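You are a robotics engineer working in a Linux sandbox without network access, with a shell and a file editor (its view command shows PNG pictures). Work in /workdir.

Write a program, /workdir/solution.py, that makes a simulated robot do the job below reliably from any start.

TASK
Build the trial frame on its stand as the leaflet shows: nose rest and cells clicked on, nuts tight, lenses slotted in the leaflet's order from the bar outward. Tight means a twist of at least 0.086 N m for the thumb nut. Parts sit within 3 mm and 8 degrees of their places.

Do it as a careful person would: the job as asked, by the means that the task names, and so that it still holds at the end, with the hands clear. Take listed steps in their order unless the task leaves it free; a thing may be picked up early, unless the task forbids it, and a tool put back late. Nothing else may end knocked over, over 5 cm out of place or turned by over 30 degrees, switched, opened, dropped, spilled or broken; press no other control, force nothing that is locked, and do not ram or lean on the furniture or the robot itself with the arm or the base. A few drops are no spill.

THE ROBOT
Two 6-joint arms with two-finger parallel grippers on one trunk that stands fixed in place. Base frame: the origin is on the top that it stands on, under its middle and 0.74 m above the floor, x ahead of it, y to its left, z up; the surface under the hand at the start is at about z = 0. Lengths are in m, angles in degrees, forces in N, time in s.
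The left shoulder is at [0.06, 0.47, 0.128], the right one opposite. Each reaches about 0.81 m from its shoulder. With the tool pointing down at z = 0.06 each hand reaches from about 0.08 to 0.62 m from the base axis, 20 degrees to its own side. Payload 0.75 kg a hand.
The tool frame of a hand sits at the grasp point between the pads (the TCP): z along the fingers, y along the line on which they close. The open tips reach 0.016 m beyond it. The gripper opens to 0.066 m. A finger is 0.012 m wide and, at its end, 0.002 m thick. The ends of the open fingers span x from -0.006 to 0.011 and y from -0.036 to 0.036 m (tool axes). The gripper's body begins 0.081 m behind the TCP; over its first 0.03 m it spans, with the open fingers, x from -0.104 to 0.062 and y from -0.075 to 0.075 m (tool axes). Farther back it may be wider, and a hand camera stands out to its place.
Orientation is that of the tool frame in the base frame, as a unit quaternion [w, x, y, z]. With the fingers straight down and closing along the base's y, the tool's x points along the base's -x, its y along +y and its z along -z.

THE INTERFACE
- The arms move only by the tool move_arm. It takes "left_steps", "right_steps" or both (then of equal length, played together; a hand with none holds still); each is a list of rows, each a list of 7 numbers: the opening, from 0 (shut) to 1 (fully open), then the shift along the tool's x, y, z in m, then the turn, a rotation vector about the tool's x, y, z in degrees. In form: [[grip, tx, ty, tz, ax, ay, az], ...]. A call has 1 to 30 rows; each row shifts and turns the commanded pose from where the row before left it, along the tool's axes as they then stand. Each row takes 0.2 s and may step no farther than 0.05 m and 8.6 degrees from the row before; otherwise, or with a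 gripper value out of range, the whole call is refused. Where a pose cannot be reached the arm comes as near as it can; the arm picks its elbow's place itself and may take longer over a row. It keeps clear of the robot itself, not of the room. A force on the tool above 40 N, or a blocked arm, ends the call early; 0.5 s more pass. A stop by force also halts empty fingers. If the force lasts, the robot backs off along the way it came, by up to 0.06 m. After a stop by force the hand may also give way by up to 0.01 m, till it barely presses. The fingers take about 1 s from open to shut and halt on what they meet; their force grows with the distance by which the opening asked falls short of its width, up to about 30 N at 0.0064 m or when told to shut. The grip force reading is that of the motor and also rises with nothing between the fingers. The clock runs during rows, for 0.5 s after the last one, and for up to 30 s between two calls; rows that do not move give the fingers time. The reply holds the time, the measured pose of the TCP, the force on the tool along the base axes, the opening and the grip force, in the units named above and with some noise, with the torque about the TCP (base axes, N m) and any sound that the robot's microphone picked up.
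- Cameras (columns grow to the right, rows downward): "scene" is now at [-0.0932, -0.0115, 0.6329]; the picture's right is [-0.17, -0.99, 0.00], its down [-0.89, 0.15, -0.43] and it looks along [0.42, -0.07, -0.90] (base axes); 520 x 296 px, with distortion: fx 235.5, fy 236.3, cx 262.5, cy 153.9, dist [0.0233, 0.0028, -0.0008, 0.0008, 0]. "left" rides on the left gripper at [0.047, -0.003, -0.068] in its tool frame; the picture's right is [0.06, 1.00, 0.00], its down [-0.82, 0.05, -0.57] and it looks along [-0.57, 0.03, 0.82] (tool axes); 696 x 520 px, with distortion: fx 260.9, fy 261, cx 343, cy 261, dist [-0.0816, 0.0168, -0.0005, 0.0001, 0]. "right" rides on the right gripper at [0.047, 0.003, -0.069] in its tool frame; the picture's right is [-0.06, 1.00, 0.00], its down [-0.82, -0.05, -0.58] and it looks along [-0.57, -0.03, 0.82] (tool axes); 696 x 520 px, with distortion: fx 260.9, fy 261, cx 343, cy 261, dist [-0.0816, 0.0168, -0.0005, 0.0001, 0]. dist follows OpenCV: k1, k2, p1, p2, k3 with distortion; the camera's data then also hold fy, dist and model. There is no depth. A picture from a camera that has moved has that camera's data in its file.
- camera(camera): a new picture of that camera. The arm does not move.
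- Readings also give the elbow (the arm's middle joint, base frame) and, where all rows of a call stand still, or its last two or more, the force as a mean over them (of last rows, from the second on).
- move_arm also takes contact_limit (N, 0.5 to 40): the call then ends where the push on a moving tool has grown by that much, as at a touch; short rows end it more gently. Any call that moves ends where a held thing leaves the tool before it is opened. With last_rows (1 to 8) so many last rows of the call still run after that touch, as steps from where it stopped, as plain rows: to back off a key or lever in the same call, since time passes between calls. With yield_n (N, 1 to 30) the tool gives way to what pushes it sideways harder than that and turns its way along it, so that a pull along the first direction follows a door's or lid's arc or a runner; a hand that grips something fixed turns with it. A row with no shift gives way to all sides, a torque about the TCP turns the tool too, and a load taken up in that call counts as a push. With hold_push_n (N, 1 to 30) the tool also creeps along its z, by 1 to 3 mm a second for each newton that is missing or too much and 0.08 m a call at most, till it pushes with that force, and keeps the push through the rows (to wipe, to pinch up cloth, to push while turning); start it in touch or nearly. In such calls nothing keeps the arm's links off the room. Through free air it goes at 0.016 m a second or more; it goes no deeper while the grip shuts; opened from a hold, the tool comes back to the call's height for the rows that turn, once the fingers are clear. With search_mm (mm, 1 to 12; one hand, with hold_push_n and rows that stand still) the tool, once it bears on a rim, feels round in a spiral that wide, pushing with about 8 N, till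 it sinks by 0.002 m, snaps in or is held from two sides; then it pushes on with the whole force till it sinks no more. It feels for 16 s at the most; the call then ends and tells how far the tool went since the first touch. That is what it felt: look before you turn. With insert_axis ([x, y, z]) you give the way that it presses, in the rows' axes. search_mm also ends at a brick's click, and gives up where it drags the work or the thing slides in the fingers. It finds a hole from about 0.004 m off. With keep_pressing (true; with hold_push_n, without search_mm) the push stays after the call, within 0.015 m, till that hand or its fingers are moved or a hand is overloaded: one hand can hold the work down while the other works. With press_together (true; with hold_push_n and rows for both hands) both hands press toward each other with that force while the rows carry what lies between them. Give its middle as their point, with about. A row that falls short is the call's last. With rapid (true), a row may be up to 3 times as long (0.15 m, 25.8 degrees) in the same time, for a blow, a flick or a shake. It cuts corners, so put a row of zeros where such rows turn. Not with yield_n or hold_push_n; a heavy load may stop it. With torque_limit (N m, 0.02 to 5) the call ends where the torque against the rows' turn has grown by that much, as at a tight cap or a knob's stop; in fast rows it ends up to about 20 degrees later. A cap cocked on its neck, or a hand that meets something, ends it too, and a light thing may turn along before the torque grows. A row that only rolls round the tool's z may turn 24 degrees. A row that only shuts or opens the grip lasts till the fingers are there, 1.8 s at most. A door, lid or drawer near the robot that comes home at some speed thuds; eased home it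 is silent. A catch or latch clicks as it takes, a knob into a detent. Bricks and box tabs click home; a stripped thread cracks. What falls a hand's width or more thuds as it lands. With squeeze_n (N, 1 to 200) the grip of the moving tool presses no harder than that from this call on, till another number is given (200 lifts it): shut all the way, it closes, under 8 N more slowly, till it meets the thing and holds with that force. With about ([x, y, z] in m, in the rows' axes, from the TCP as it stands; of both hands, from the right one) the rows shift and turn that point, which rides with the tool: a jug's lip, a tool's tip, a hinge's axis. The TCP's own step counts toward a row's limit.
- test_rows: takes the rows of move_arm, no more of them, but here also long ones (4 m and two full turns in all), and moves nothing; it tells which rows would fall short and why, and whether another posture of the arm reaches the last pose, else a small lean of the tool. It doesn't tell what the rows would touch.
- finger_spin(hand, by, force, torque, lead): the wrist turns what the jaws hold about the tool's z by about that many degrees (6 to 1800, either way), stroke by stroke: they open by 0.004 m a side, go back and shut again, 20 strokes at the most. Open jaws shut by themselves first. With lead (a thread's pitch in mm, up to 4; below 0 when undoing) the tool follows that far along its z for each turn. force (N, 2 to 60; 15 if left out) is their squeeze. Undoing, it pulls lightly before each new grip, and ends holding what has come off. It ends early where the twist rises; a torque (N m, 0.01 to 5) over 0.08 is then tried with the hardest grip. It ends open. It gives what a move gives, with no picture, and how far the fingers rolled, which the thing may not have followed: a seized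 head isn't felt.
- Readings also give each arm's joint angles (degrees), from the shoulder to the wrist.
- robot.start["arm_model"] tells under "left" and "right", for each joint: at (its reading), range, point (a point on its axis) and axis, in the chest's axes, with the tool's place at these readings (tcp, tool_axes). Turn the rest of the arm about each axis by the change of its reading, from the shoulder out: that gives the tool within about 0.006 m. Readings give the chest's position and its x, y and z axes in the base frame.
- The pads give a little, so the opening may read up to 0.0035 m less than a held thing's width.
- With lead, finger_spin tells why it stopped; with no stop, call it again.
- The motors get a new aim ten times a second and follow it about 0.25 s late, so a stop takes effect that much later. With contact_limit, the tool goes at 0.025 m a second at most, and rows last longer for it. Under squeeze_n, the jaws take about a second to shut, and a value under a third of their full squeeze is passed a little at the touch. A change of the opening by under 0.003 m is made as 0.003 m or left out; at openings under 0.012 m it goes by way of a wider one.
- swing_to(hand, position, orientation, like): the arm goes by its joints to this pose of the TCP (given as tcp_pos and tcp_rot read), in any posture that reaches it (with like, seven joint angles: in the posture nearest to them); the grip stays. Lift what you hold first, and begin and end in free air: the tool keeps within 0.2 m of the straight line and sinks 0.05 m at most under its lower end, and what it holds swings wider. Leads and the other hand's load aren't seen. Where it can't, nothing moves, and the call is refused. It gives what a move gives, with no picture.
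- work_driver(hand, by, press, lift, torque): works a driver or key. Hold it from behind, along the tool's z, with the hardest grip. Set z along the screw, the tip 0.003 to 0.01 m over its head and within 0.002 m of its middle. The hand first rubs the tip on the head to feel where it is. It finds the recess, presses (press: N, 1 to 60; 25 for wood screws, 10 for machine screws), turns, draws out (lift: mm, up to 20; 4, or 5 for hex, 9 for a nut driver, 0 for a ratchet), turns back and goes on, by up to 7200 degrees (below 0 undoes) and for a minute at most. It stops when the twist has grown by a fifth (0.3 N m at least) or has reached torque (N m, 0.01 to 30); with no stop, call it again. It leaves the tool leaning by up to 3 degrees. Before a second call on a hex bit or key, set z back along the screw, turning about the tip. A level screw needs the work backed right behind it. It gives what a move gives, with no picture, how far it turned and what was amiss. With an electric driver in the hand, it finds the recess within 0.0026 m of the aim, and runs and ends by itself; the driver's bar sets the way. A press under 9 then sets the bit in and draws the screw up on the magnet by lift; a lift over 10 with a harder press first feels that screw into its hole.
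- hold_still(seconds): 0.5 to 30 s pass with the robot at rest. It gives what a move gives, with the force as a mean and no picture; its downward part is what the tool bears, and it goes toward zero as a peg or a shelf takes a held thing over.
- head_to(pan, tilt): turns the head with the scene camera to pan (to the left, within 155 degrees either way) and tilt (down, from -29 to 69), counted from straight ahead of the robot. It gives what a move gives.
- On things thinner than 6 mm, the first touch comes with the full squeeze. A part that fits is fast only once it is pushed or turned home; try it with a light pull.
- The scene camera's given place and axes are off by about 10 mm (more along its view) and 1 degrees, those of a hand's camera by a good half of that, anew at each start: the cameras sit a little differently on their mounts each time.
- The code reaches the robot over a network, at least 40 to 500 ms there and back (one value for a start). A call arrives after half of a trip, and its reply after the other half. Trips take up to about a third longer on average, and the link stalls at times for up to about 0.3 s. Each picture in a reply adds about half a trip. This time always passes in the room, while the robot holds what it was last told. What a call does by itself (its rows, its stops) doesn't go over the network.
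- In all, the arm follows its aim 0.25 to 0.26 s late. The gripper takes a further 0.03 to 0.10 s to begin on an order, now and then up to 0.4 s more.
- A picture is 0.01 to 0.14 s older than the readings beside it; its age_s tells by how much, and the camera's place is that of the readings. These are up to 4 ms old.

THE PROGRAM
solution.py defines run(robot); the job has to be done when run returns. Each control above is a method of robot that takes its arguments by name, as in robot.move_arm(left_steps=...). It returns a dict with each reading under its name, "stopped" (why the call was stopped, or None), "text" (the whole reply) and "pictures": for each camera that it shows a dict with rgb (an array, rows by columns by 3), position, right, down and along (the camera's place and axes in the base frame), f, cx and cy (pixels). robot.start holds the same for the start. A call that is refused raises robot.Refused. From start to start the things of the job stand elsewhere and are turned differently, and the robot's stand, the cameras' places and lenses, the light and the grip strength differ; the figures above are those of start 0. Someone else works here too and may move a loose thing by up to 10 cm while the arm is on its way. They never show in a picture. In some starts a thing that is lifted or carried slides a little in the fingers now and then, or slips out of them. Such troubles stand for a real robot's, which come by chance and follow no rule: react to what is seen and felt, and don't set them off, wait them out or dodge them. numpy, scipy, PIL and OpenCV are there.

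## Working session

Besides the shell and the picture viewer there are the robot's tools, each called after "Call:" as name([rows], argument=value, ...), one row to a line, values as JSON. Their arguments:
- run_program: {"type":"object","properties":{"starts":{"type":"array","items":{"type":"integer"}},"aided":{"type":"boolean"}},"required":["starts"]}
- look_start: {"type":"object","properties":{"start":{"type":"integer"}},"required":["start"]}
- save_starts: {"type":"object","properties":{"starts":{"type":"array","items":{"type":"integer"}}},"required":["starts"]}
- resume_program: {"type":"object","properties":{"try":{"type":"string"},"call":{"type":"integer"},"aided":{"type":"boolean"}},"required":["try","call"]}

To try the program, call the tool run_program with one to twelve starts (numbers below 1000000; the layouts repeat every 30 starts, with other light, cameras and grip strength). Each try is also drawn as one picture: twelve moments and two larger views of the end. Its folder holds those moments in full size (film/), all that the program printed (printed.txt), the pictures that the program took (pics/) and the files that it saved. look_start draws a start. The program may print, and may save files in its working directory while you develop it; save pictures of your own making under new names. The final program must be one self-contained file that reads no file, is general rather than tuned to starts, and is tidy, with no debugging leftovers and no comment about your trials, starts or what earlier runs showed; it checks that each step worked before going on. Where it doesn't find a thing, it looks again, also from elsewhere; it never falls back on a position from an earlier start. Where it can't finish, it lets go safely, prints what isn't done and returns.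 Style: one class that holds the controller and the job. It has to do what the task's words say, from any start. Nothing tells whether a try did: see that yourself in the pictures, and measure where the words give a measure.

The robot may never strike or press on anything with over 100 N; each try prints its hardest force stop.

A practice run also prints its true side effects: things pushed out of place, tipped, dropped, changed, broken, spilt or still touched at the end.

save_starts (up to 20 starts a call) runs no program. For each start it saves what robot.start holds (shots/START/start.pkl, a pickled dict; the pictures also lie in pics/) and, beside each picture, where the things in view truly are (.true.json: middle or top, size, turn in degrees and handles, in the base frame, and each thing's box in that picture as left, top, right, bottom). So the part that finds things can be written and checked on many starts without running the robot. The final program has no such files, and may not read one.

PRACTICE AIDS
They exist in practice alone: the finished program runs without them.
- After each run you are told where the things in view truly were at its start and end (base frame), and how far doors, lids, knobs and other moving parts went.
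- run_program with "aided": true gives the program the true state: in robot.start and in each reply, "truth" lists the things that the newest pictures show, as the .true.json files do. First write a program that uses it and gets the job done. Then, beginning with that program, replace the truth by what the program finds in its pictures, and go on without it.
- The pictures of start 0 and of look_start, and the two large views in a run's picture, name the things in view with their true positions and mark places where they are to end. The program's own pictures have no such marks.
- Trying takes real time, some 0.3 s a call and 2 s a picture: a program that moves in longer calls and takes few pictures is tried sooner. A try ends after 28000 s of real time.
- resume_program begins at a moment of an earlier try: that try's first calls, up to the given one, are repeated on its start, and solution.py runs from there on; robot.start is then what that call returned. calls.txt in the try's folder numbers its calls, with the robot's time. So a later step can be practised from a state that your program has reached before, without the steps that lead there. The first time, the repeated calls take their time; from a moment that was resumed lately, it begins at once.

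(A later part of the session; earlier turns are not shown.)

```bash
cd /workdir && cat src/e_things.py src/f_control.py
```

```text
# ---------------------------------------------------------------------------
# The job, as the leaflet shows it.
# ---------------------------------------------------------------------------

SHAPES = {'stand': make_shape(stand_solids()), 'parts board': make_shape(parts_board_solids()),
          'lens board': make_shape(lens_board_solids()), 'bar': make_shape(bar_solids()),
          'nose rest': make_shape(nose_rest_solids()), 'cell': make_shape(cell_solids()),
          'side arm': make_shape(side_arm_solids()), 'nut': make_shape(nut_solids())}
# Material and half size of the three flat things that the parts stand on.
PLATES = {'stand': ('teal', (91.7, 79.7)), 'parts board': ('wood', (99.8, 99.8)),
          'lens board': ('wood', (99.8, 99.8))}
# Lenses from the bar outward, for the cells on the left and on the right as seen from the front.
LENS_ORDER = {-1: ('red', 'yellow', 'green'), 1: ('black', 'blue', 'white')}
SLOTS = -12.4, -19.4, -26.4
SHAPES.update({colour + ' lens': make_shape(lens_solids(colour)) for side in LENS_ORDER.values() for colour in side})
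# Where the parts are kept: the board and the poses on it.
HOMES = {'bar': ('lens board', [pose((0, 62, 32))]), 'nose rest': ('parts board', [pose((66, -72, 54.3))]),
         'cell': ('parts board', [pose((55, 12, 70)), pose((55, 78, 70))]),
         'side arm': ('parts board', [pose((-42, -65, 43)), pose((-80, -65, 43))]),
         'nut': ('parts board', [pose((2, -75, PLATE_TOP)), pose((2, -35, PLATE_TOP))])}
HOMES['lens'] = 'lens board', [pose((x, y, 27.3)) for x in (-62, 0, 62) for y in (-8, -68)]
# The directions of each kind of part that can point up when it lies loose.
RESTS = {'bar': [EZ, EY], 'nut': [EZ, -EZ, EY], 'lens': [EY, (0.95, 0, -0.31), (-0.95, 0, -0.31)],
         'nose rest': [(0, -0.94, -0.35), (0, 0.9, 0.44), (-0.99, 0, -0.11), (0.99, 0, -0.11)],
         'cell': [EY, (0, 0.85, -0.53), (0, -0.96, 0.28), EZ, (0.91, 0.05, -0.4), (-0.91, 0.05, -0.4)],
         'side arm': [(0, 0.21, 0.98), EX, -EX, -EZ]}
# Those of them in which it is safe to lay the part down for a new grip.
STEADY = {'bar': RESTS['bar'], 'nut': RESTS['nut'], 'lens': [], 'nose rest': RESTS['nose rest'],
          'cell': RESTS['cell'][:3], 'side arm': RESTS['side arm'][:3]}
# Where each kind of part may be pinched: the middle between the fingers, the closing axis, the width and a cost.
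PINCHES = {
    'bar': [((x, 0, -4), EY, 9.8, abs(x) / 2) for x in (0, -15, 15, -30, 30, -52, 52)]
           + [((x, 0, -5.9), EZ, 11.8, 15) for x in (-32, 32)],
    'nose rest': [((x, 0, -1.5), EY, 16.7, abs(x)) for x in (0, -2.5, 2.5)]
                 + [((0, y, 1), EX, 11.8, 5 + abs(y)) for y in (0, -3, 3)] + [((0, 0, 9.5), EX, 10.3, 15)]
                 + [((x, 13, -34), EY, 13.3, 8) for x in (-6, 6)]
                 + [((0, 7.65, -19), EY, 3.3, 12), ((0, 7.65, -19), EX, 5.8, 12), ((0, 13, -38.5), EX, 21.5, 20)],
    'cell': [((0, 0, -1.5), EY, 16.7, 0), ((0, 0, -1), EX, 15.6, 10), ((0, -20, -56), EX, 16.4, 25)]
            + [((0, y, -37), EX, 46.4, 0) for y in (-9, -22)]
            + [((x, -18.5, -39), EY, 25.6, 10) for x in (-20, 20)]
            + [(rot((0, a, 0)) @ (0, -5.5, -19.7) - 35.7 * EZ, rot((0, a, 0)) @ EZ, 7.2, 30)
               for a in (-138, -42, 42, 138)],
    'side arm': [((0, y, 5.5), EX, 8.8, abs(y - 55) / 3) for y in (35, 55, 90)]
                + [((0, y, 4.9), EZ, 9.4, abs(y - 60) / 3) for y in (35, 60, 88)],
    'nut': [((0, 0, 8.5), EX, 15.6, 0), ((0, 0, 8.5), EY, 15.6, 2), ((0, 0, 5), EX, 15.6, 5), ((0, 0, 6), EZ, 12, 20)],
    'lens': [((0, 0, 38), EY, 2.7, 0), ((0, 0, 26), EY, 2.7, 10), ((0, 0, -13), EY, 2.7, 20)]
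            + [((x, 0, 0), EY, 2.7, 25) for x in (-16, 16)] + [((0, y, 0), EX, 37.7, 10) for y in (-3, 3)]}
# The point of the tool that goes to a pinch's middle, and the middle of the shut fingers' end.
BITE, TIP = np.array([3.2, 0, 12]), np.array([3.4, 0, 16])


def seat_of(entry, keys, tops, play, behind=0, drop=0, catch=4.5, left=0, stray=3.3, heed=(1, 1, 1)):
    """How a kind of part goes in.

    entry: the height at which it meets its seat; keys: its points that have to be in line by then;
    tops: where it can be pressed; play: how it may lie once it is in; behind: how far behind the seat
    it comes down at first; drop: the most that it may be dropped; catch: how high it may stay when
    lowered; left: how high it stays till it is fastened; stray: how far aside it can be set right
    on the spot; heed: how much its turn about each axis counts.
    """
    return SimpleNamespace(entry=entry, keys=np.array(keys, float), tops=np.array(tops, float), play=play,
                           behind=behind, drop=drop, catch=catch, left=left, stray=stray, heed=heed)


SEATS = {
    'bar': seat_of(10, [(-70, 0, -12), (70, 0, -12)], [(-55, 0, 0), (55, 0, 0)], (0.6, 0.4, 0.3, 1, 0.2, 0.3),
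                   catch=3.5, stray=7, heed=(0.4, 1, 1)),
    'nose rest': seat_of(11, [(-6, 0, -11), (6, 0, -11)], [(0, 0, 11.8)], (1, 0.4, 0.4, 1, 1, 1), 6, left=1),
    'cell': seat_of(11, [(-8, 0, -11), (8, 0, -11)], [(0, 0, 4)], (1, 0.4, 0.4, 1, 1, 1), -7, left=1),
    'side arm': seat_of(11, [(0, 0, 0), (0, 80, 0)], [(0, 28, 9.6)], (0.6, 0.6, 0.3, 0.4, 1, 0.6)),
    'nut': seat_of(10, [(0, 0, 0)], [(0, 0, 12)], (0.4, 0.4, 1.5, 2, 2, 0.1), left=4.2, heed=(1, 1, 0)),
    'lens': seat_of(15.5, [(-17, 0, 0), (17, 0, 0)], [(0, 0, 40.6)], (0.8, 0.6, 0.4, 1.5, 3, 1.5), -7,
                    drop=10, catch=1.6, heed=(1, 0, 1))}
CLIPS = 'nose rest', 'cell'
FASTENED = *CLIPS, 'nut'
MOST_STEPS = 30
# Where a part is aimed beside its seat, after it has not gone in so many times.
DITHER = [(0, 0), (0, 0), (1.3, 0), (-1.3, 0), (0, 0.9), (0, -0.9)]
# How a hand may be turned over the frame (heading, slant, cost): any way, or closing across the bar or along it.
ANY_WAY = [(heading, 0, 0) for heading in range(0, 360, 20)]
ACROSS = [(heading, 0, 30 * abs(math.sin(heading * RAD))) for heading in range(0, 360, 15)]
ALONG = [(heading, slant, 0) for heading in (-90, 90) for slant in (0, 8, 16, 24)]
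# Where a nut that stays on top of its stud is tried next.
PROBES = [(0, 2.2), (0, -2.2), (1.8, 0), (-1.8, 0), (0, 0)]
# A nut's width, its way down for each degree, and the degrees that it turns freely before it nears the side arm.
NUT_WIDTH, NUT_LEAD, NUT_RUN = 15.6, 0.7 / 360, 2110
# The twist that makes a nut tight, and what the wrist's own friction adds to its reading.
TIGHT, WRIST_FRICTION = 0.086, 0.024
# The leaflet is a card that leans back from its lower edge; all else on the bench is lower than the ceiling.
LEAFLET_LEAN, LEAFLET_HALF, LEAFLET_HEIGHT = 27, 214, 300
LEAFLET_DRAWINGS = [(153, 38), (25, 42), (-128, 42)] + [(y, z) for y in (153, 52, -50, -151) for z in (124, 212)]
CEILING = 118
# Where the hands pass a part, how far from it the taking hand starts, and the least cost of changing the hold.
MEETING, STAND_OFF, PASSING = (230, 0, 180), 90, 70
# The merit from which a part counts as seen, in the open and among the others on the frame.
PLAIN, FAINT = 0.3, 0.2
# How far a part is looked for around its pose, and how it may shift in the fingers on the way.
LEEWAY = {'loose': (6, 6, 1.5, 4, 4, 10), 'held': (4, 1, 4, 3, 15, 3), 'placed': (2, 2, 3, 3, 3, 3),
          'edge on': (0.7, 0.3, 3, 1, 2, 1)}
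CARRIED = (0.4, 0.1, 0.8, 0.3, 1.5, 0.3)
# Nuts and side arms turn less than that: these shares of the leeway count for their turns.
STAUNCH = {('nut', 'held'): (0.1, 0.1, 0.1), ('nut', 'loose'): (0.15, 0.15, 1), ('nut', 'unseen'): (0.15, 0.15, 1),
           ('side arm', 'held'): (0.3, 0.15, 0.3)}


def leaflet_pose(view):
    """The pose of the leaflet's lower edge, found by its dark drawings on light paper; None if not in view."""
    around = [(-15, 0), (15, 0), (0, -6), (-45, 6), (45, 6), (0, -28)]
    spots = carry(turn_y(LEAFLET_LEAN), [(0, y + dy, z + dz) for y, z in LEAFLET_DRAWINGS for dy, dz in around])
    feet = level_grid(np.arange(340, 640, 5.0), np.arange(-220, 320, 5.0), 0).reshape(-1, 1, 3)
    light, found = np.log(cv2.GaussianBlur(view.grey, (0, 0), 1.5) + 10), []
    for yaw in range(-30, 31, 2):
        pixels = pixels_of(view, feet + spots @ rot((0, 0, yaw)).T)
        level, clear = (sample(image, pixels).reshape(len(feet), -1, 6) for image in (light, view.clear))
        contrast = np.minimum(level[..., 3:].min(2) - level[..., :3].max(2), level[..., 3:].min(2) - level.max(2) + 0.4)
        score = np.mean(ramp(contrast, 0, 0.35) * clear.min(2), 1)
        found.append((score.max(), yaw, score.argmax()))
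    score, yaw, k = max(found)
    return turn_z(yaw, feet[k, 0]) if score > 0.35 else None


@functools.cache
def grasps_of(model, kind):
    """The ways to hold a kind of part: poses of the tool in its frame, at every slant about each closing axis."""
    grasps = []
    for (middle, axis, width, cost), slant, flip in itertools.product(PINCHES[kind], range(0, 360, 15), (1, -1)):
        y, z = flip * axis, rot(slant * axis) @ (EX if axis[1] else EY)
        tool = pose(middle, np.c_[np.cross(y, z), y, z]) @ pose(-BITE)
        if hand_clearance(carry(inv(tool), SHAPES[model].cloud), width + 1.4, width + 8) > 0.2:
            grasps.append(Node(tool=tool, width=width, cost=cost))
    return grasps


def turns_of(kind):
    """The turns that leave a kind of part as it was."""
    return [turn_z(angle) for angle in range(0, 180 if kind == 'nut' else 1, 30)]


@functools.cache
def hands_apart(giver, taker):
    """The least room between a hand that holds a part and one that comes along its own axis to take it."""
    if giver.tool[:3, 2] @ taker.tool[:3, 2] > 0.55:
        return 0.0
    least = 8.0
    for back in (0, 10, 25, 50):
        relative = inv(giver.tool) @ taker.tool @ pose((0, 0, -back))
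        least = min(least, hand_clearance(carry(relative, hand_cloud(taker.width + 12)), giver.width, giver.width + 8, 8))
        if least > 0:
            least = min(least, hand_clearance(carry(inv(relative), hand_cloud(giver.width)), taker.width, taker.width + 12, 8))
        if least <= 0:
            break
    return least


@functools.cache
def rests_for(model, kind, grasp):
    """The resting poses in which a part can be laid on the bench, or taken from it, with a grasp."""
    rests = [resting_pose(SHAPES[model], unit(up)) for up in STEADY[kind]]
    return {k: rest for k, rest in enumerate(rests) if (rest @ grasp.tool)[2, 2] < -0.6
            and abs((rest @ grasp.tool)[2, 1]) < 0.2 and carry(rest @ grasp.tool, hand_hull(grasp.width + 12))[:, 2].min() > 0.6}


class Setback(Exception):
    """A step did not go as planned."""


class FrameBuilder:
    """Builds the trial frame with two arms and their hand cameras."""

    def __init__(self, robot):
        self.robot = robot
        self.cov = np.zeros((0, 0))
        self.things, self.leaflet = [], pose((455, 0, 0))
        self.heard, self.trouble, self.touched = '', 'none', False
        self.arms = [self.add_arm(hand) for hand in SIDE]
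        self.take_readings(robot.start)
        self.stand, self.parts_board, self.lens_board = self.plates = [self.add_thing(name, name) for name in PLATES]
        self.parts = self.add_parts()

    # -- What is known: one filter over the arms' errors and the poses of all things -------------

    def add_unknowns(self, spread):
        count = len(self.cov)
        self.cov = np.pad(self.cov, (0, len(spread)))
        self.cov[count:, count:] = np.diag(np.square(spread))
        return slice(count, count + len(spread))

    def add_arm(self, hand):
        picture = self.robot.start['pictures'][hand]
        tool = tool_reading(self.robot.start, hand)
        mount = inv(tool) @ camera_reading(picture)
        arm = Node(name=hand, kind='arm', state='free', parent=None, errors=EXACT.copy(), load=None, grip=1.0,
                   at=self.add_unknowns(ERROR_SPREAD), q=joints_for(hand, tool), aim=None, sure=False,
                   way=np.zeros(6), bias=np.zeros((2, 6)), mount=mount, white=grey_level(picture['rgb']),
                   examined=False)
        arm.camera = Node(name=hand + ' camera', kind='camera', parent=arm, local=mount,
                          at=self.add_unknowns((5, 4, 7, 0.4, 0.4, 0.4)))
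        return arm

    def add_thing(self, name, model, base=None, goal=None):
        thing = Node(name=name, model=model, kind='lens' if model.endswith(' lens') else model, base=base, goal=goal,
                     shape=SHAPES[model], parent=None, local=None, at=self.add_unknowns(np.zeros(6)), state='unseen',
                     examined=False, fitted=False, done=False, askew=model.endswith(' lens'),
                     last_seen=None, blanks=[], failed=[], run=0,
                     steps=0, misses=0, pushes=0, reviews=0, impasses=0)
        self.things.append(thing)
        return thing

    def other(self, arm):
        return self.arms[arm is self.arms[0]]

    def riders(self, node):
        """All things that go along with a node."""
        return [rider for thing in self.things if thing.parent is node for rider in (thing, *self.riders(thing))]

    def place_of(self, node):
        """The pose in the room of an arm's tool, a camera or a thing."""
        if node is None:
            return np.eye(4)
        if node.kind == 'arm':
            return links(node.name, node.q, node.errors)[-1]
        return self.place_of(node.parent) @ node.local

    def motion_of(self, node):
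        """How a node moves in the room with each of the filter's unknowns."""
        out = np.zeros((6, len(self.cov)))
        while node is not None:
            out[:, node.at] = (error_jacobian(node.name, node.q, node.errors) if node.kind == 'arm'
                               else adjoint(self.place_of(node)))
            node = node.parent
        return out

    def relative_motion(self, thing, node):
        """The same for a thing as seen from a node, along the thing's own axes."""
        return adjoint(inv(self.place_of(thing))) @ (self.motion_of(thing) - self.motion_of(node))

    def put(self, thing, parent, place, state):
        """Forget where a thing was and take it to be about there."""
        thing.parent, thing.local, thing.state = parent, inv(self.place_of(parent)) @ place, state
        self.cov[thing.at] = self.cov[:, thing.at] = 0

    def doubt(self, thing, spread, place):
        """Covariance for spreads about a thing's middle, along the tool's axes, its seat's or the room's."""
        axes = thing.local if thing.state == 'held' else np.eye(4) if thing.state == 'placed' else place
        shares = np.r_[1, 1, 1, STAUNCH.get((thing.kind, thing.state), (1, 1, 1))]
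        return scatter(pose(thing.shape.middle, axes[:3, :3].T), shares * spread)

    def loosen(self, thing, spread):
        self.cov[thing.at, thing.at] += self.doubt(thing, spread, self.place_of(thing))

    def fuse(self, thing, camera, fit, floor, gate):
        """Update the filter with a fitted pose, unless that is too far from what the filter expects."""
        wanted = inv(self.place_of(camera)) @ fit.place

        def miss():
            return twist(inv(self.place_of(thing)) @ self.place_of(camera) @ wanted)

        jacobian = self.relative_motion(thing, camera)
        spread = self.cov @ jacobian.T
        prior = jacobian @ spread + 1e-6 * np.eye(6)
        blunt = np.linalg.inv(np.eye(6) + fit.information @ floor)
        information = blunt @ fit.information
        gain = np.linalg.inv(np.eye(6) + information @ prior)
        shift = prior @ gain @ (information @ miss() + blunt @ fit.pull)
        left_over = miss() - shift
        fit.surprise = shift @ np.linalg.solve(prior, shift) + left_over @ information @ left_over
        if fit.surprise > gate:
            return False
        for _ in range(2):
            step = spread @ np.linalg.solve(prior, miss() - left_over)
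            for arm in self.arms:
                arm.errors = arm.errors + step[arm.at]
            for node in [arm.camera for arm in self.arms] + self.things:
                if node.local is not None:
                    node.local = stepped(node.local, step[node.at])
        self.cov = self.cov - spread @ gain @ information @ spread.T
        self.cov = (self.cov + self.cov.T) / 2
        return True

    def set_joints(self, arm, q):
        """Take new joint readings; the tool's own small error fades as the posture changes."""
        kept = math.exp(-np.linalg.norm(q - arm.q) / 60)
        tool = np.arange(arm.at.stop - 6, arm.at.stop)
        arm.q, arm.errors = q, np.r_[arm.errors[:-6], arm.errors[-6:] * kept]
        self.cov[tool] *= kept
        self.cov[:, tool] *= kept
        self.cov[tool, tool] += (1 - kept ** 2 + 0.002) * ERROR_SPREAD[-6:] ** 2

    def take_readings(self, reply):
        for arm in self.arms:
            self.set_joints(arm, joint_reading(reply, arm.name))
            arm.opening = reply[arm.name + '_opening'] * 1000
            arm.force, arm.torque = (np.array(reply[arm.name + key]) for key in ('_ft_force', '_torque'))
        self.heard += reply.get('text', '')
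        return reply

    # -- Moving ----------------------------------------------------------------------------------

    def call(self, control, **arguments):
        try:
            return self.take_readings(getattr(self.robot, control)(**arguments))
        except self.robot.Refused as refusal:
            raise Setback(f'{control} was refused: {refusal}') from refusal

    def lead(self, arm, q):
        """The aim that brings the joints to q."""
        return q + drag(q, arm.way) + arm.bias[(arm.way > 0) * 1, range(6)]

    def posture(self, arm, tool):
        """The joints for a pose of the tool. To reach farther, the hand leans about its fingertips or its load."""
        pivot = carry(tool @ arm.load.local, arm.load.shape.middle) if arm.load else carry(tool, BITE)
        for lean in np.arange(0, 30, 0.5):
            q = joints_for(arm.name, leaning(arm.name, tool, pivot, lean), arm.errors)
            if q[2] >= LOWEST[2] and q[4] <= HIGHEST[4]:
                break
        return np.clip(q, LOWEST, HIGHEST)

    def anchor(self, arm):
        """Set the commanded pose anew, which rows can only change but not tell."""
        aim = self.lead(arm, self.posture(arm, self.place_of(arm)))
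        tool = links(arm.name, aim)[-1]
        x, y, z, w = Rotation.from_matrix(tool[:3, :3]).as_quat()
        self.call('swing_to', hand=arm.name, position=(tool[:3, 3] / 1000).tolist(), orientation=[w, x, y, z],
                  like=np.insert(aim, 2, 0).tolist())
        arm.aim, arm.sure = aim, True

    def send(self, arm, aims, **options):
        """Play joint aims as rows; gives the reason if the arm was stopped."""
        frames = [links(arm.name, arm.aim)[-1]]
        for aim in aims:
            start, end = frames[-1], links(arm.name, aim)[-1]
            step = gap(end, start)
            count = 1 + int(max(np.linalg.norm(step[:3]) / 49, np.linalg.norm(step[3:]) / 8.5))
            frames += [between(start, end, (k + 1) / count) for k in range(count)]
        for first in range(0, len(frames) - 1, 30):
            part = frames[first:first + 31]
            rows = [[arm.grip, *(twist(inv(a) @ b) / (1000, 1000, 1000, 1, 1, 1)).tolist()]
                    for a, b in zip(part, part[1:])]
            reply = self.call('move_arm', **{arm.name + '_steps': rows}, **options)
            if reply['stopped']:
                arm.aim, arm.sure = arm.q, False
                return reply['stopped']
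        arm.aim = aims[-1]
        return None

    def move(self, arm, path, pace=32.0, learn=True, **options):
        """Take the joints along a path, at most pace millimetres a row, easing in and out."""
        path = np.array([arm.q, *path])
        tools = [links(arm.name, q)[-1] for q in path]
        steps = np.array([gap(b, a) for a, b in zip(tools, tools[1:])])
        cost = np.max([np.linalg.norm(steps[:, :3], axis=1), np.linalg.norm(steps[:, 3:], axis=1) * 4.2,
                       np.abs(np.diff(path, axis=0)).max(1) * 3], 0)
        done = np.r_[0, np.cumsum(cost + 1e-6)]
        count = int(done[-1] / pace + min(2.9, 1 + done[-1] / 8))
        speed = np.minimum(1, np.minimum(np.arange(1, count + 1) / 2, np.arange(count, 0, -1) / 4))
        marks = np.cumsum(speed) / speed.sum() * done[-1]
        aims, last, stride = [], arm.q, np.zeros(6)
        for q in np.array([np.interp(marks, done, joint) for joint in path.T]).T:
            way = np.where(np.abs(q - last) > 0.02, np.sign(q - last), arm.way)
            stride = np.where(way == arm.way, stride, 0) + np.abs(q - last)
            arm.way, last = way, q
            aims.append(self.lead(arm, q))
        stopped = self.send(arm, aims, **options)
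        arm.wanted, arm.trim = path[-1], np.zeros(6)
        if learn and not stopped:
            miss = (arm.aim - self.lead(arm, arm.q)) * (stride > 0.6)
            if np.abs(miss).max() > 1.2:
                arm.sure = False
            else:
                forward = (arm.way > 0) * 1
                arm.bias[forward, range(6)] += 0.3 * miss
                arm.bias[1 - forward, range(6)] += 0.15 * miss
        arm.offset = arm.bias[(arm.way > 0) * 1, range(6)]
        return stopped

    def inch(self, arm, tool, key, along):
        """One short stage of an approach along a direction; gives the reason if the arm was stopped.

        It makes up for what the last stage missed at a key point of the tool.
        """
        def joints(place):
            return self.posture(arm, place @ pose(-key))

        here, last, goal = (place @ pose(key) for place in (
            self.place_of(arm), links(arm.name, arm.wanted, arm.errors)[-1], tool))
        shift, turn = np.split(gap(last, here), 2)
        miss = np.r_[shift - 0.7 * along * (shift @ along), along * (turn @ along)]
        arm.trim = arm.trim + 0.5 * miss
        arm.way = np.clip((joints(nudge(here, miss + gap(goal, last))) - arm.q) / 0.08, -1, 1)
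        start, end = joints(nudge(last, arm.trim)), joints(nudge(goal, arm.trim))
        arm.wanted = joints(goal)
        return self.send(arm, [q + drag(q, arm.way) + arm.offset for q in ((start + 2 * end) / 3, end)])

    def roll(self, arm, *moves):
        """For each move (opening, angle): set the grip and then turn the hand about its own axis."""
        rows = []
        for opening, angle in moves:
            arm.grip, count = opening / 66, 1 + int(abs(angle) / 23.9)
            rows += [[arm.grip, 0, 0, 0, 0, 0, turn] for turn in [0] + [angle / count] * count]
            arm.aim = arm.aim - SIDE[arm.name] * angle * np.eye(6)[5]
        stopped = self.call('move_arm', **{arm.name + '_steps': rows})['stopped']
        if stopped:
            arm.aim, arm.sure = arm.q, False
        self.check(arm, stopped)

    def relax(self, arm):
        """Take the push off a hand, so that it stays where it is when it lets go."""
        arm.way, arm.wanted, arm.trim = arm.way / 2, arm.q, np.zeros(6)
        self.send(arm, [arm.q + drag(arm.q, arm.way) + arm.offset])

    def set_grip(self, arm, opening):
        arm.grip = min(1.0, opening / 66)
        self.send(arm, [arm.aim])

    def line_to(self, arm, *tools):
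        """The joint path that takes the tool straight from pose to pose."""
        path = []
        for start, end in zip((self.place_of(arm), *tools), tools):
            count = 1 + int(np.linalg.norm(gap(end, start) * (1, 1, 1, 2, 2, 2)) / 8)
            path += [self.posture(arm, between(start, end, (k + 1) / count)) for k in range(count)]
        return path

    def aside(self, arm, tool, points, along):
        """How far points that ride with the tool are beside their places, across a direction."""
        miss = carry(tool, points) - carry(self.place_of(arm), points)
        return miss - np.outer(miss @ along, along)
```

```bash
cd /workdir && cat src/g_look.py src/i_find.py
```

```text
    # -- Looking ---------------------------------------------------------------------------------

    def snap(self, arm, picture=None):
        """A new view through a hand's camera."""
        if picture is None:
            picture = self.robot.camera(camera=arm.name)['pictures'][arm.name]
        view = make_view(picture, arm.white)
        view.arm, view.pose = arm, self.place_of(arm.camera)
        own = [PALM.solids[0]] + [s for piece in FINGERS + [FINGER_ROOT] for s in both_fingers(piece, arm.opening)]
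        mask_out(view, [carry(inv(arm.camera.local), solid) for solid in own])
        other = self.other(arm)
        frames = links(other.name, other.q, other.errors)
        view.hand = [(PALM, frames[6]), (FOREARM, frames[3])] + [
            (FINGER, frames[6] @ np.diag((1, side, 1, 1)) @ pose((0, other.opening / 2, 0))) for side in (1, -1)]
        return view

    def sight(self, view, thing, place):
        """A view with all that may hide a thing in it, if the thing is at that place."""
        back = inv(view.pose)
        middle = carry(back @ place, thing.shape.middle)
        others = []
        for shape, where in view.hand + [(t.shape, self.place_of(t)) for t in self.things
                                         if t is not thing and t.state != 'unseen']:
            centre = carry(back @ where, shape.middle)
            along = np.clip(centre @ middle / (middle @ middle), 0, 1)
            if np.linalg.norm(centre - along * middle) < shape.radius + thing.shape.radius:
                others.append((shape, back @ where))
        return view, others

    def fit(self, view, thing, leeway=12, place=None, spread=np.zeros(6)):
        """Fit a thing in the newest view of a camera, near where the filter has it or near a place."""
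        view.pose = self.place_of(view.arm.camera)
        place = self.place_of(thing) if place is None else place
        moves = adjoint(inv(place)) @ (self.motion_of(thing if thing.state != 'unseen' else None)
                                       - self.motion_of(view.arm.camera))
        cov = moves @ self.cov @ moves.T + self.doubt(thing, spread, place) + 1e-6 * np.eye(6)
        return align([self.sight(view, thing, place)], thing.shape, place, cov, leeway)

    def accept(self, view, thing, fit, gate=math.inf):
        """Take a fit into the filter, allowing for what is not exact in the shapes and the lens."""
        ray = thing.shape.middle - (inv(fit.place) @ view.pose)[:3, 3]
        far, size = np.linalg.norm(ray), thing.shape.radius
        side = 0.1 + far / 1200
        turn = side / size / RAD
        floor = scatter(pose(thing.shape.middle, pointing(ray, (0.6, 0.7, 0.4))),
                        (side, side, side * max(1.5, far / size), 2 * turn, 2 * turn, turn))
        taken = self.fuse(thing, view.arm.camera, fit, floor, gate)
        view.pose = self.place_of(view.arm.camera)
        return taken

    def shift_to(self, view, thing, fit, spread):
        """A thing is found somewhere else than where it was."""
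        self.put(thing, thing.parent, fit.prior, 'loose' if thing.state == 'unseen' else thing.state)
        self.loosen(thing, spread)
        self.accept(view, thing, fit)

    def calibrate(self, arm, picture=None):
        """Find how a camera sits on its hand from the look of the fingers."""
        view = self.snap(arm, picture)
        mask_out(view, [])
        arm.shape = make_shape({'dark': [s for piece in FINGERS for s in both_fingers(piece, arm.opening)]})
        if self.cov[arm.camera.at, arm.camera.at].trace() > 10:
            given, trials = arm.camera.local, []
            for shift in itertools.product((0, -7, 7), (0,), (0, -9, 9), (0,), (0,), (0,)):
                arm.camera.local = nudge(given, np.array(shift))
                fit = self.fit(view, arm, 60)
                trials.append((fit.support, (inv(fit.place) @ view.pose)[:3, 3].tolist()))
            arm.camera.local = pose(max(trials)[1], given[:3, :3])
        fit = self.fit(view, arm, 6)
        if fit.support > 0.35:
            self.accept(view, arm, fit)
        return fit

    def in_view(self, view, thing):
        """The share of a thing that lies in the clear part of a view."""
        cloud = thing.shape.cloud[::1 + len(thing.shape.cloud) // 200]
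        points = carry(inv(view.pose) @ self.place_of(thing), cloud)
        return np.mean(sample(view.clear, project(view, points)) * (points[:, 2] > 15))

    def plate_fit(self, view, plate):
        """The best fit of the stand or a board anywhere in a view, or None."""
        material, half = PLATES[plate.model]
        fits = [self.fit(view, plate, 12, spot @ turn_z(quarter), (15, 15, 0, 0, 0, 6))
                for spot in plate_spots(view, material, half, 2)
                for quarter in range(0, 360, 90 if half[0] == half[1] else 180)]
        best = max((f for f in fits if f.count > 300 and f.support > 0.5), key=upright_support, default=None)
        return best if best and upright_support(best) > 0.35 else None

    def find_plates(self, view, wanted):
        """Search a view for plates, the plainest first; what stands on one is taken to have moved with it."""
        seen = []
        while True:
            fits = [(plate, self.plate_fit(view, plate)) for plate in wanted if plate not in seen]
            fits = [(plate, fit) for plate, fit in fits if fit]
            if not fits:
                return seen
            plate, fit = max(fits, key=lambda f: f[1].support * min(f[1].count, 450))
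            if plate.state == 'unseen' or not self.accept(view, plate, fit, 30):
                self.shift_to(view, plate, fit, (60, 60, 0, 0, 0, 20))
            seen.append(plate)

    def track_plate(self, view, plate):
        """Follow a plate that may have been nudged, from a hand that may be a little off; tells whether it shows."""
        self.loosen(plate, (0.15, 0.15, 0, 0, 0, 0.05))
        near = self.fit(view, plate)
        far = self.fit(view, plate, spread=(3, 3, 2, 0.7, 0.7, 1)) if near.count > 200 else near
        plain = near.support > 0.45 + 15 / (near.count + 1) and near.count > 70 + near.reach ** 2
        if plain and near.support > far.support - 0.04 and self.accept(view, plate, near, 30):
            return True
        if far is near or far.support < 0.45 + 30 / (far.count + 1):
            return False
        tool = np.arange(view.arm.at.stop - 6, view.arm.at.stop)
        self.cov[tool, tool] += 4 * ERROR_SPREAD[-6:] ** 2
        self.loosen(plate, (3, 3, 0, 0, 0, 1))
        return self.accept(view, plate, far, 40)

    def track_plates(self, view):
        """Follow the stand and the boards in a new view; gives those that it shows."""
        seen, missing = [], [plate for plate in self.plates if plate.state == 'unseen']
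        for plate in sorted((p for p in self.plates if p not in missing), key=lambda p: -self.in_view(view, p)):
            share = self.in_view(view, plate)
            if share > 0.08 and self.track_plate(view, plate):
                seen.append(plate)
            elif share > 0.3:
                missing.append(plate)
        return seen + self.find_plates(view, missing)

    def fit_in(self, views, thing, place, spread):
        """Fit a thing in several views, whose poses are taken as they are."""
        return align([self.sight(view, thing, place) for view in views], thing.shape, place,
                     self.doubt(thing, spread, place))

    def vacant(self, thing, place, leeway):
        """Whether a thing could be at a place without being inside another."""
        points, middle = carry(place, thing.shape.cloud[::3]), carry(place, thing.shape.middle)
        if any(np.linalg.norm(blank - middle[:2]) < 10 for blank in thing.blanks):
            return False
        for other in self.things:
            if other is not thing and other.state != 'unseen':
                back = inv(self.place_of(other))
                apart = np.linalg.norm(carry(back, middle) - other.shape.middle)
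                twin = other.kind == thing.kind and apart < (6 if other.state == 'placed' else 13)
                if twin or depth_in(other.shape, carry(back, points)).max() > leeway:
                    return False
        return True

    def homes_of(self, thing):
        board, places = HOMES[thing.kind]
        board = next(plate for plate in self.plates if plate.name == board)
        return [self.place_of(board) @ place for place in places]

    def rests_of(self, thing):
        """The ways in which a thing may lie: on a level top, or astray on its holder."""
        astray = [pose(home[:3, 3] * EZ - thing.shape.middle * (1, 1, 0)) for home in HOMES[thing.kind][1][:1]]
        return [resting_pose(thing.shape, unit(up)) for up in RESTS[thing.kind]] + astray

    def best_fit(self, views, thing, places, spread):
        fits = [self.fit_in(views, thing, place, spread) for place in places if self.vacant(thing, place, 4.5)]
        return max((fit for fit in fits if fit.count > 30 and self.vacant(thing, fit.place, 3)), key=merit, default=None)

    def sweep_for(self, views, thing, low, high):
        """The best fit of a thing that lies loose between two corners."""
        edges = [edge_maps(view, [outline(view, t.shape, inv(view.pose) @ self.place_of(t), step=1.5)
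                                  for t in self.things if t is not thing and t.state != 'unseen']) for view in views]
        return self.best_fit(views, thing, sweep(views, edges, thing.shape, self.rests_of(thing), low, high, 24),
                             (3, 3, 2, 7, 7, 8))

    # -- Finding the parts -----------------------------------------------------------------------

    def pivoted(self, view, thing):
        """The best fit of a held part that has pivoted about the pinch or rolled over between the fingers."""
        pinch, place = self.place_of(thing.parent) @ pose(BITE), self.place_of(thing)
        roll = 90 * thing.local[:3, :3] @ lengthwise(thing.shape)
        turns = [angle * EY for angle in range(-80, 81, 20) if angle] + [roll, -roll]
        return max((self.fit(view, thing, 20, pinch @ pose(turn=turn) @ inv(pinch) @ place, LEEWAY['held'])
                    for turn in turns), key=merit)

    def track(self, view, thing):
        """Follow a part in a new view, where it was or near that; tells whether it shows."""
        spread = LEEWAY['edge on' if thing.kind == 'lens' and thing is view.arm.load else thing.state]
        least = FAINT if thing.kind == 'nut' and thing is view.arm.load else PLAIN
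        near = self.fit(view, thing)
        far = self.fit(view, thing, 20, spread=spread) if merit(near) < 0.7 else near
        best = max(merit(near), merit(far))
        if spread is LEEWAY['held'] and best < 0.45 and thing.kind != 'nut':
            turned = self.pivoted(view, thing)
            if merit(turned) > max(0.42, best + 0.12) and turned.count > 1.5 * thing.shape.radius:
                self.shift_to(view, thing, turned, spread)
                return True
        if merit(near) > max(least, best - 0.08) and self.accept(view, thing, near, 25):
            return True
        if merit(far) < least + 0.05 or far.count < 1.5 * thing.shape.radius:
            return False
        self.loosen(thing, spread)
        self.accept(view, thing, far)
        if thing.done:
            # A part that was on its seat is still there, unless the view plainly says otherwise.
            goal = self.goal_of(thing)
            firmness = np.linalg.inv(self.doubt(thing, SEATS[thing.kind].play, goal))
            self.fuse(thing, thing.base, SimpleNamespace(place=goal, information=firmness, pull=0 * firmness[0]), 0 * firmness, 25)
            view.pose = self.place_of(view.arm.camera)
        return True

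    def look(self, arm, *things):
        """Take a picture and follow in it the plates, the hand's load and some parts; view.seen tells which show."""
        view = self.snap(arm)
        view.seen = self.track_plates(view)
        for thing in dict.fromkeys((arm.load, *things)):
            if thing in self.parts and thing.state != 'unseen' and self.track(view, thing):
                view.seen.append(thing)
        return view

    def look_at(self, target, distance, things=(), arms=None, **angles):
        """Look at a point with the handiest empty hand; gives None where none can."""
        target, options = np.array(target, float), []
        for arm in arms or [arm for arm in self.arms if arm.load is None]:
            found = self.viewpoint(arm, target, distance, **angles)
            if found:
                options.append((found[0] - 0.3 * SIDE[arm.name] * target[1], arm.name, arm, found[1]))
        if not options:
            return None
        arm, q = min(options)[2:]
        if arm.load is None:
            arm.grip = 1.0
        self.travel(arm, q)
        return self.look(arm, *things)

    def look_around(self, target, distance, count):
        """Views of a point from several sides."""
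        views, anchors, headings = [], [], list(range(-180, 180, 30))
        while len(views) < count:
            view = self.look_at(target, distance, tilts=(24, 12, 36, 0), headings=headings)
            if view is None:
                break
            views.append(view)
            plate = next((thing for thing in view.seen if thing in self.plates), None)
            anchors.append((plate, inv(self.place_of(plate)) @ view.pose))
            tool = self.place_of(view.arm)
            headings = [h for h in headings if abs(wrap(h + 90 - yaw_of(tool[:, 1:]))) > 70]
        for view, (plate, local) in zip(views, anchors):
            view.pose = self.place_of(plate) @ local
        return views

    def lay(self, thing, place):
        """Take a part to lie loose at about a place, and to go along with the plate that it is on."""
        middle = carry(place, thing.shape.middle)
        under = [plate for plate in self.plates if plate.state != 'unseen'
                 and np.all(np.abs(carry(inv(self.place_of(plate)), middle)[:2]) < PLATES[plate.name][1])]
        self.put(thing, under[0] if under else None, place, 'loose')
        self.loosen(thing, (1.5, 1.5, 0.7, 2, 2, 3))

    def lose(self, thing):
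        """Note that a part is not where it was."""
        if thing.state != 'unseen':
            thing.last_seen = carry(self.place_of(thing), thing.shape.middle)
            self.put(thing, None, self.place_of(thing), 'unseen')
        thing.examined = thing.done = False
        for arm in self.arms:
            if arm.load is thing:
                arm.load = None

    def search(self, things, middle, half):
        """Look over a square of the bench for parts: first on their holders or seats, then lying loose."""
        views = self.look_around((*middle, 15), 1.6 * half, 3)
        if not views:
            return
        places = [(thing, home) for thing in things for home in self.homes_of(thing)]
        places += [(thing, self.goal_of(thing)) for thing in things if thing.fitted and thing.base.state != 'unseen']
        fits = [(thing, self.best_fit(views, thing, [place], (1.5, 1.5, 0.5, 2, 3, 2))) for thing, place in places]
        for thing, fit in sorted((f for f in fits if f[1]), key=lambda f: -merit(f[1])):
            if thing.state == 'unseen' and merit(fit) > PLAIN + 0.05 and self.vacant(thing, fit.place, 3):
                self.take_place(thing, fit.place)
                thing.examined = not thing.fitted
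        for thing in things:
            if thing.state == 'unseen':
                fit = self.sweep_for(views, thing, middle - half, middle + half)
                if fit and merit(fit) > PLAIN:
                    self.lay(thing, fit.place)

    def goal_of(self, thing):
        """The pose in the room at which a part belongs. A side arm lies level, however the bar rolls in its pockets."""
        goal = self.place_of(thing.base) @ thing.goal
        if thing.kind == 'side arm':
            return pose(carry(goal, 8 * EZ) - 8 * EZ, self.place_of(self.stand)[:3, :3])
        return goal

    def misfit(self, thing, place):
        """By how much a part at a place is off its seat: the shift where it meets the seat, and its turn."""
        seat = SEATS[thing.kind]
        key = pose(seat.keys.mean(0))
        off = inv(self.goal_of(thing) @ key) @ place @ key
        return off[:3, 3], np.linalg.norm(rotvec(off) * seat.heed)

    def in_seat(self, thing, place):
        """Whether a part at a place is on its seat, if not yet quite down."""
        if thing.base.state == 'unseen':
            return False
        (shift, turn), seat = self.misfit(thing, place), SEATS[thing.kind]
        return turn < 10 and np.linalg.norm(shift[:2]) < seat.stray and -4 < shift[2] < seat.entry - 2

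    def take_place(self, thing, place):
        """Take a part to be where it has been seen."""
        if self.in_seat(thing, place):
            self.put(thing, thing.base, place, 'placed')
            self.loosen(thing, SEATS[thing.kind].play)
        else:
            self.lay(thing, place)
        thing.examined = True
        thing.done = thing.state == 'placed' and (thing.done if thing.kind in FASTENED else self.seated(thing))

    def seat_fit(self, views, thing):
        """The best fit of a part on or about its seat. One that was seen to sit well has the benefit of the doubt."""
        place, middle, lens = self.place_of(thing), pose(thing.shape.middle), thing.kind == 'lens'
        starts = [pose(shift) for shift in itertools.product((0,), (0, -7, 7), (0, 7))]
        starts += [middle @ pose(turn=angle * lengthwise(thing.shape)) @ inv(middle) for angle in (-90, -45, 45, 90)]
        home = max((self.fit_in(views, thing, self.goal_of(thing) @ turn_y(roll), SEATS[thing.kind].play)
                    for roll in (range(-32, 33, 8) if lens else (0,))), key=merit)
        benefit = thing.done * self.seated(thing, home.place) * (0.2 if lens else 0.07)
        best = max((self.fit_in(views, thing, place @ start, LEEWAY['placed']) for start in starts), key=merit)
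        return home if merit(home) + benefit > merit(best) else best

    def examine(self, thing):
        """Look closely at a part from several sides and settle how it lies."""
        views = self.look_around(carry(self.place_of(thing), thing.shape.middle), 110 + 1.3 * thing.shape.radius, 3)
        place, fits = self.place_of(thing), []
        middle = carry(place, thing.shape.middle)[:2]
        if views and thing.state == 'placed':
            fits = [self.seat_fit(views, thing)]
        elif views:
            fits = [self.best_fit(views, thing, [place], (3, 3, 2, 7, 7, 8)),
                    self.sweep_for(views, thing, middle - 30, middle + 30)]
        fit = max((fit for fit in fits if fit), key=merit, default=None)
        # The more has gone wrong with a part, the plainer it has to show.
        least = PLAIN + 0.05 * min(3, thing.impasses + len(thing.failed))
        if fit is None or merit(fit) < (FAINT if thing.done and self.in_seat(thing, fit.place) else least):
            self.lose(thing)
            thing.blanks.append(middle)
        else:
            self.take_place(thing, fit.place)

    def find(self, thing):
        """Search for a part where it was last seen and then all over the bench."""
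        spots = [(self.place_of(plate)[:2, 3], 170) for plate in self.plates]
        spots += [(np.array((x, y)), 150) for x in (150, 380) for y in (0, 240, -240)]
        near = self.homes_of(thing)[0][:2, 3] if thing.last_seen is None else thing.last_seen[:2]
        thing.blanks = []
        for middle, half in [(near, 130)] + sorted(spots, key=lambda spot: np.linalg.norm(spot[0] - near)):
            self.search([thing], middle, half)
            if thing.state != 'unseen' and not thing.examined:
                self.examine(thing)
            if thing.state != 'unseen':
                return
        raise Setback(f'the {thing.name} is nowhere to be seen')

    def survey(self):
        """Look over the bench from high up till the stand and both boards have shown."""
        for x, y in (310, -200), (310, 200), (310, 0), (220, -260), (220, 260), (400, -100), (400, 100), (180, 0):
            if all(plate.examined for plate in self.plates) and all(arm.examined for arm in self.arms):
                return
            view = self.look_at((x, y, 0), 400, arms=[arm for arm in self.arms if not arm.examined], headings=(0,))
            if view:
                view.seen += self.find_plates(view, [p for p in self.plates if not p.examined and p not in view.seen])
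                for node in view.seen + [view.arm] * bool(view.seen):
                    node.examined = True
        for plate in self.plates:
            if not plate.examined:
                raise Setback(f'the {plate.name} is nowhere to be seen')

    def get_bearings(self):
        """Calibrate the cameras, then find the stand, the boards, the leaflet and the parts."""
        for arm in self.arms:
            for attempt in range(3):
                if self.calibrate(arm, None if attempt else self.robot.start['pictures'][arm.name]).support > 0.4:
                    break
                self.anchor(arm)
                self.set_grip(arm, 40 - 20 * attempt)
        self.survey()
        for arm in self.arms:
            side = SIDE[arm.name]
            view = self.look_at((540, 60 * side, 100), 400, arms=[arm], tilts=(50,), headings=(-20 * side,))
            leaflet = view and leaflet_pose(view)
            if leaflet is not None:
                self.leaflet = leaflet
                break
        for board, half in (self.parts_board, 180), (self.lens_board, 150):
            kept = [part for part in self.parts if HOMES[part.kind][0] == board.name]
            self.search(kept, self.place_of(board)[:2, 3], half)
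```

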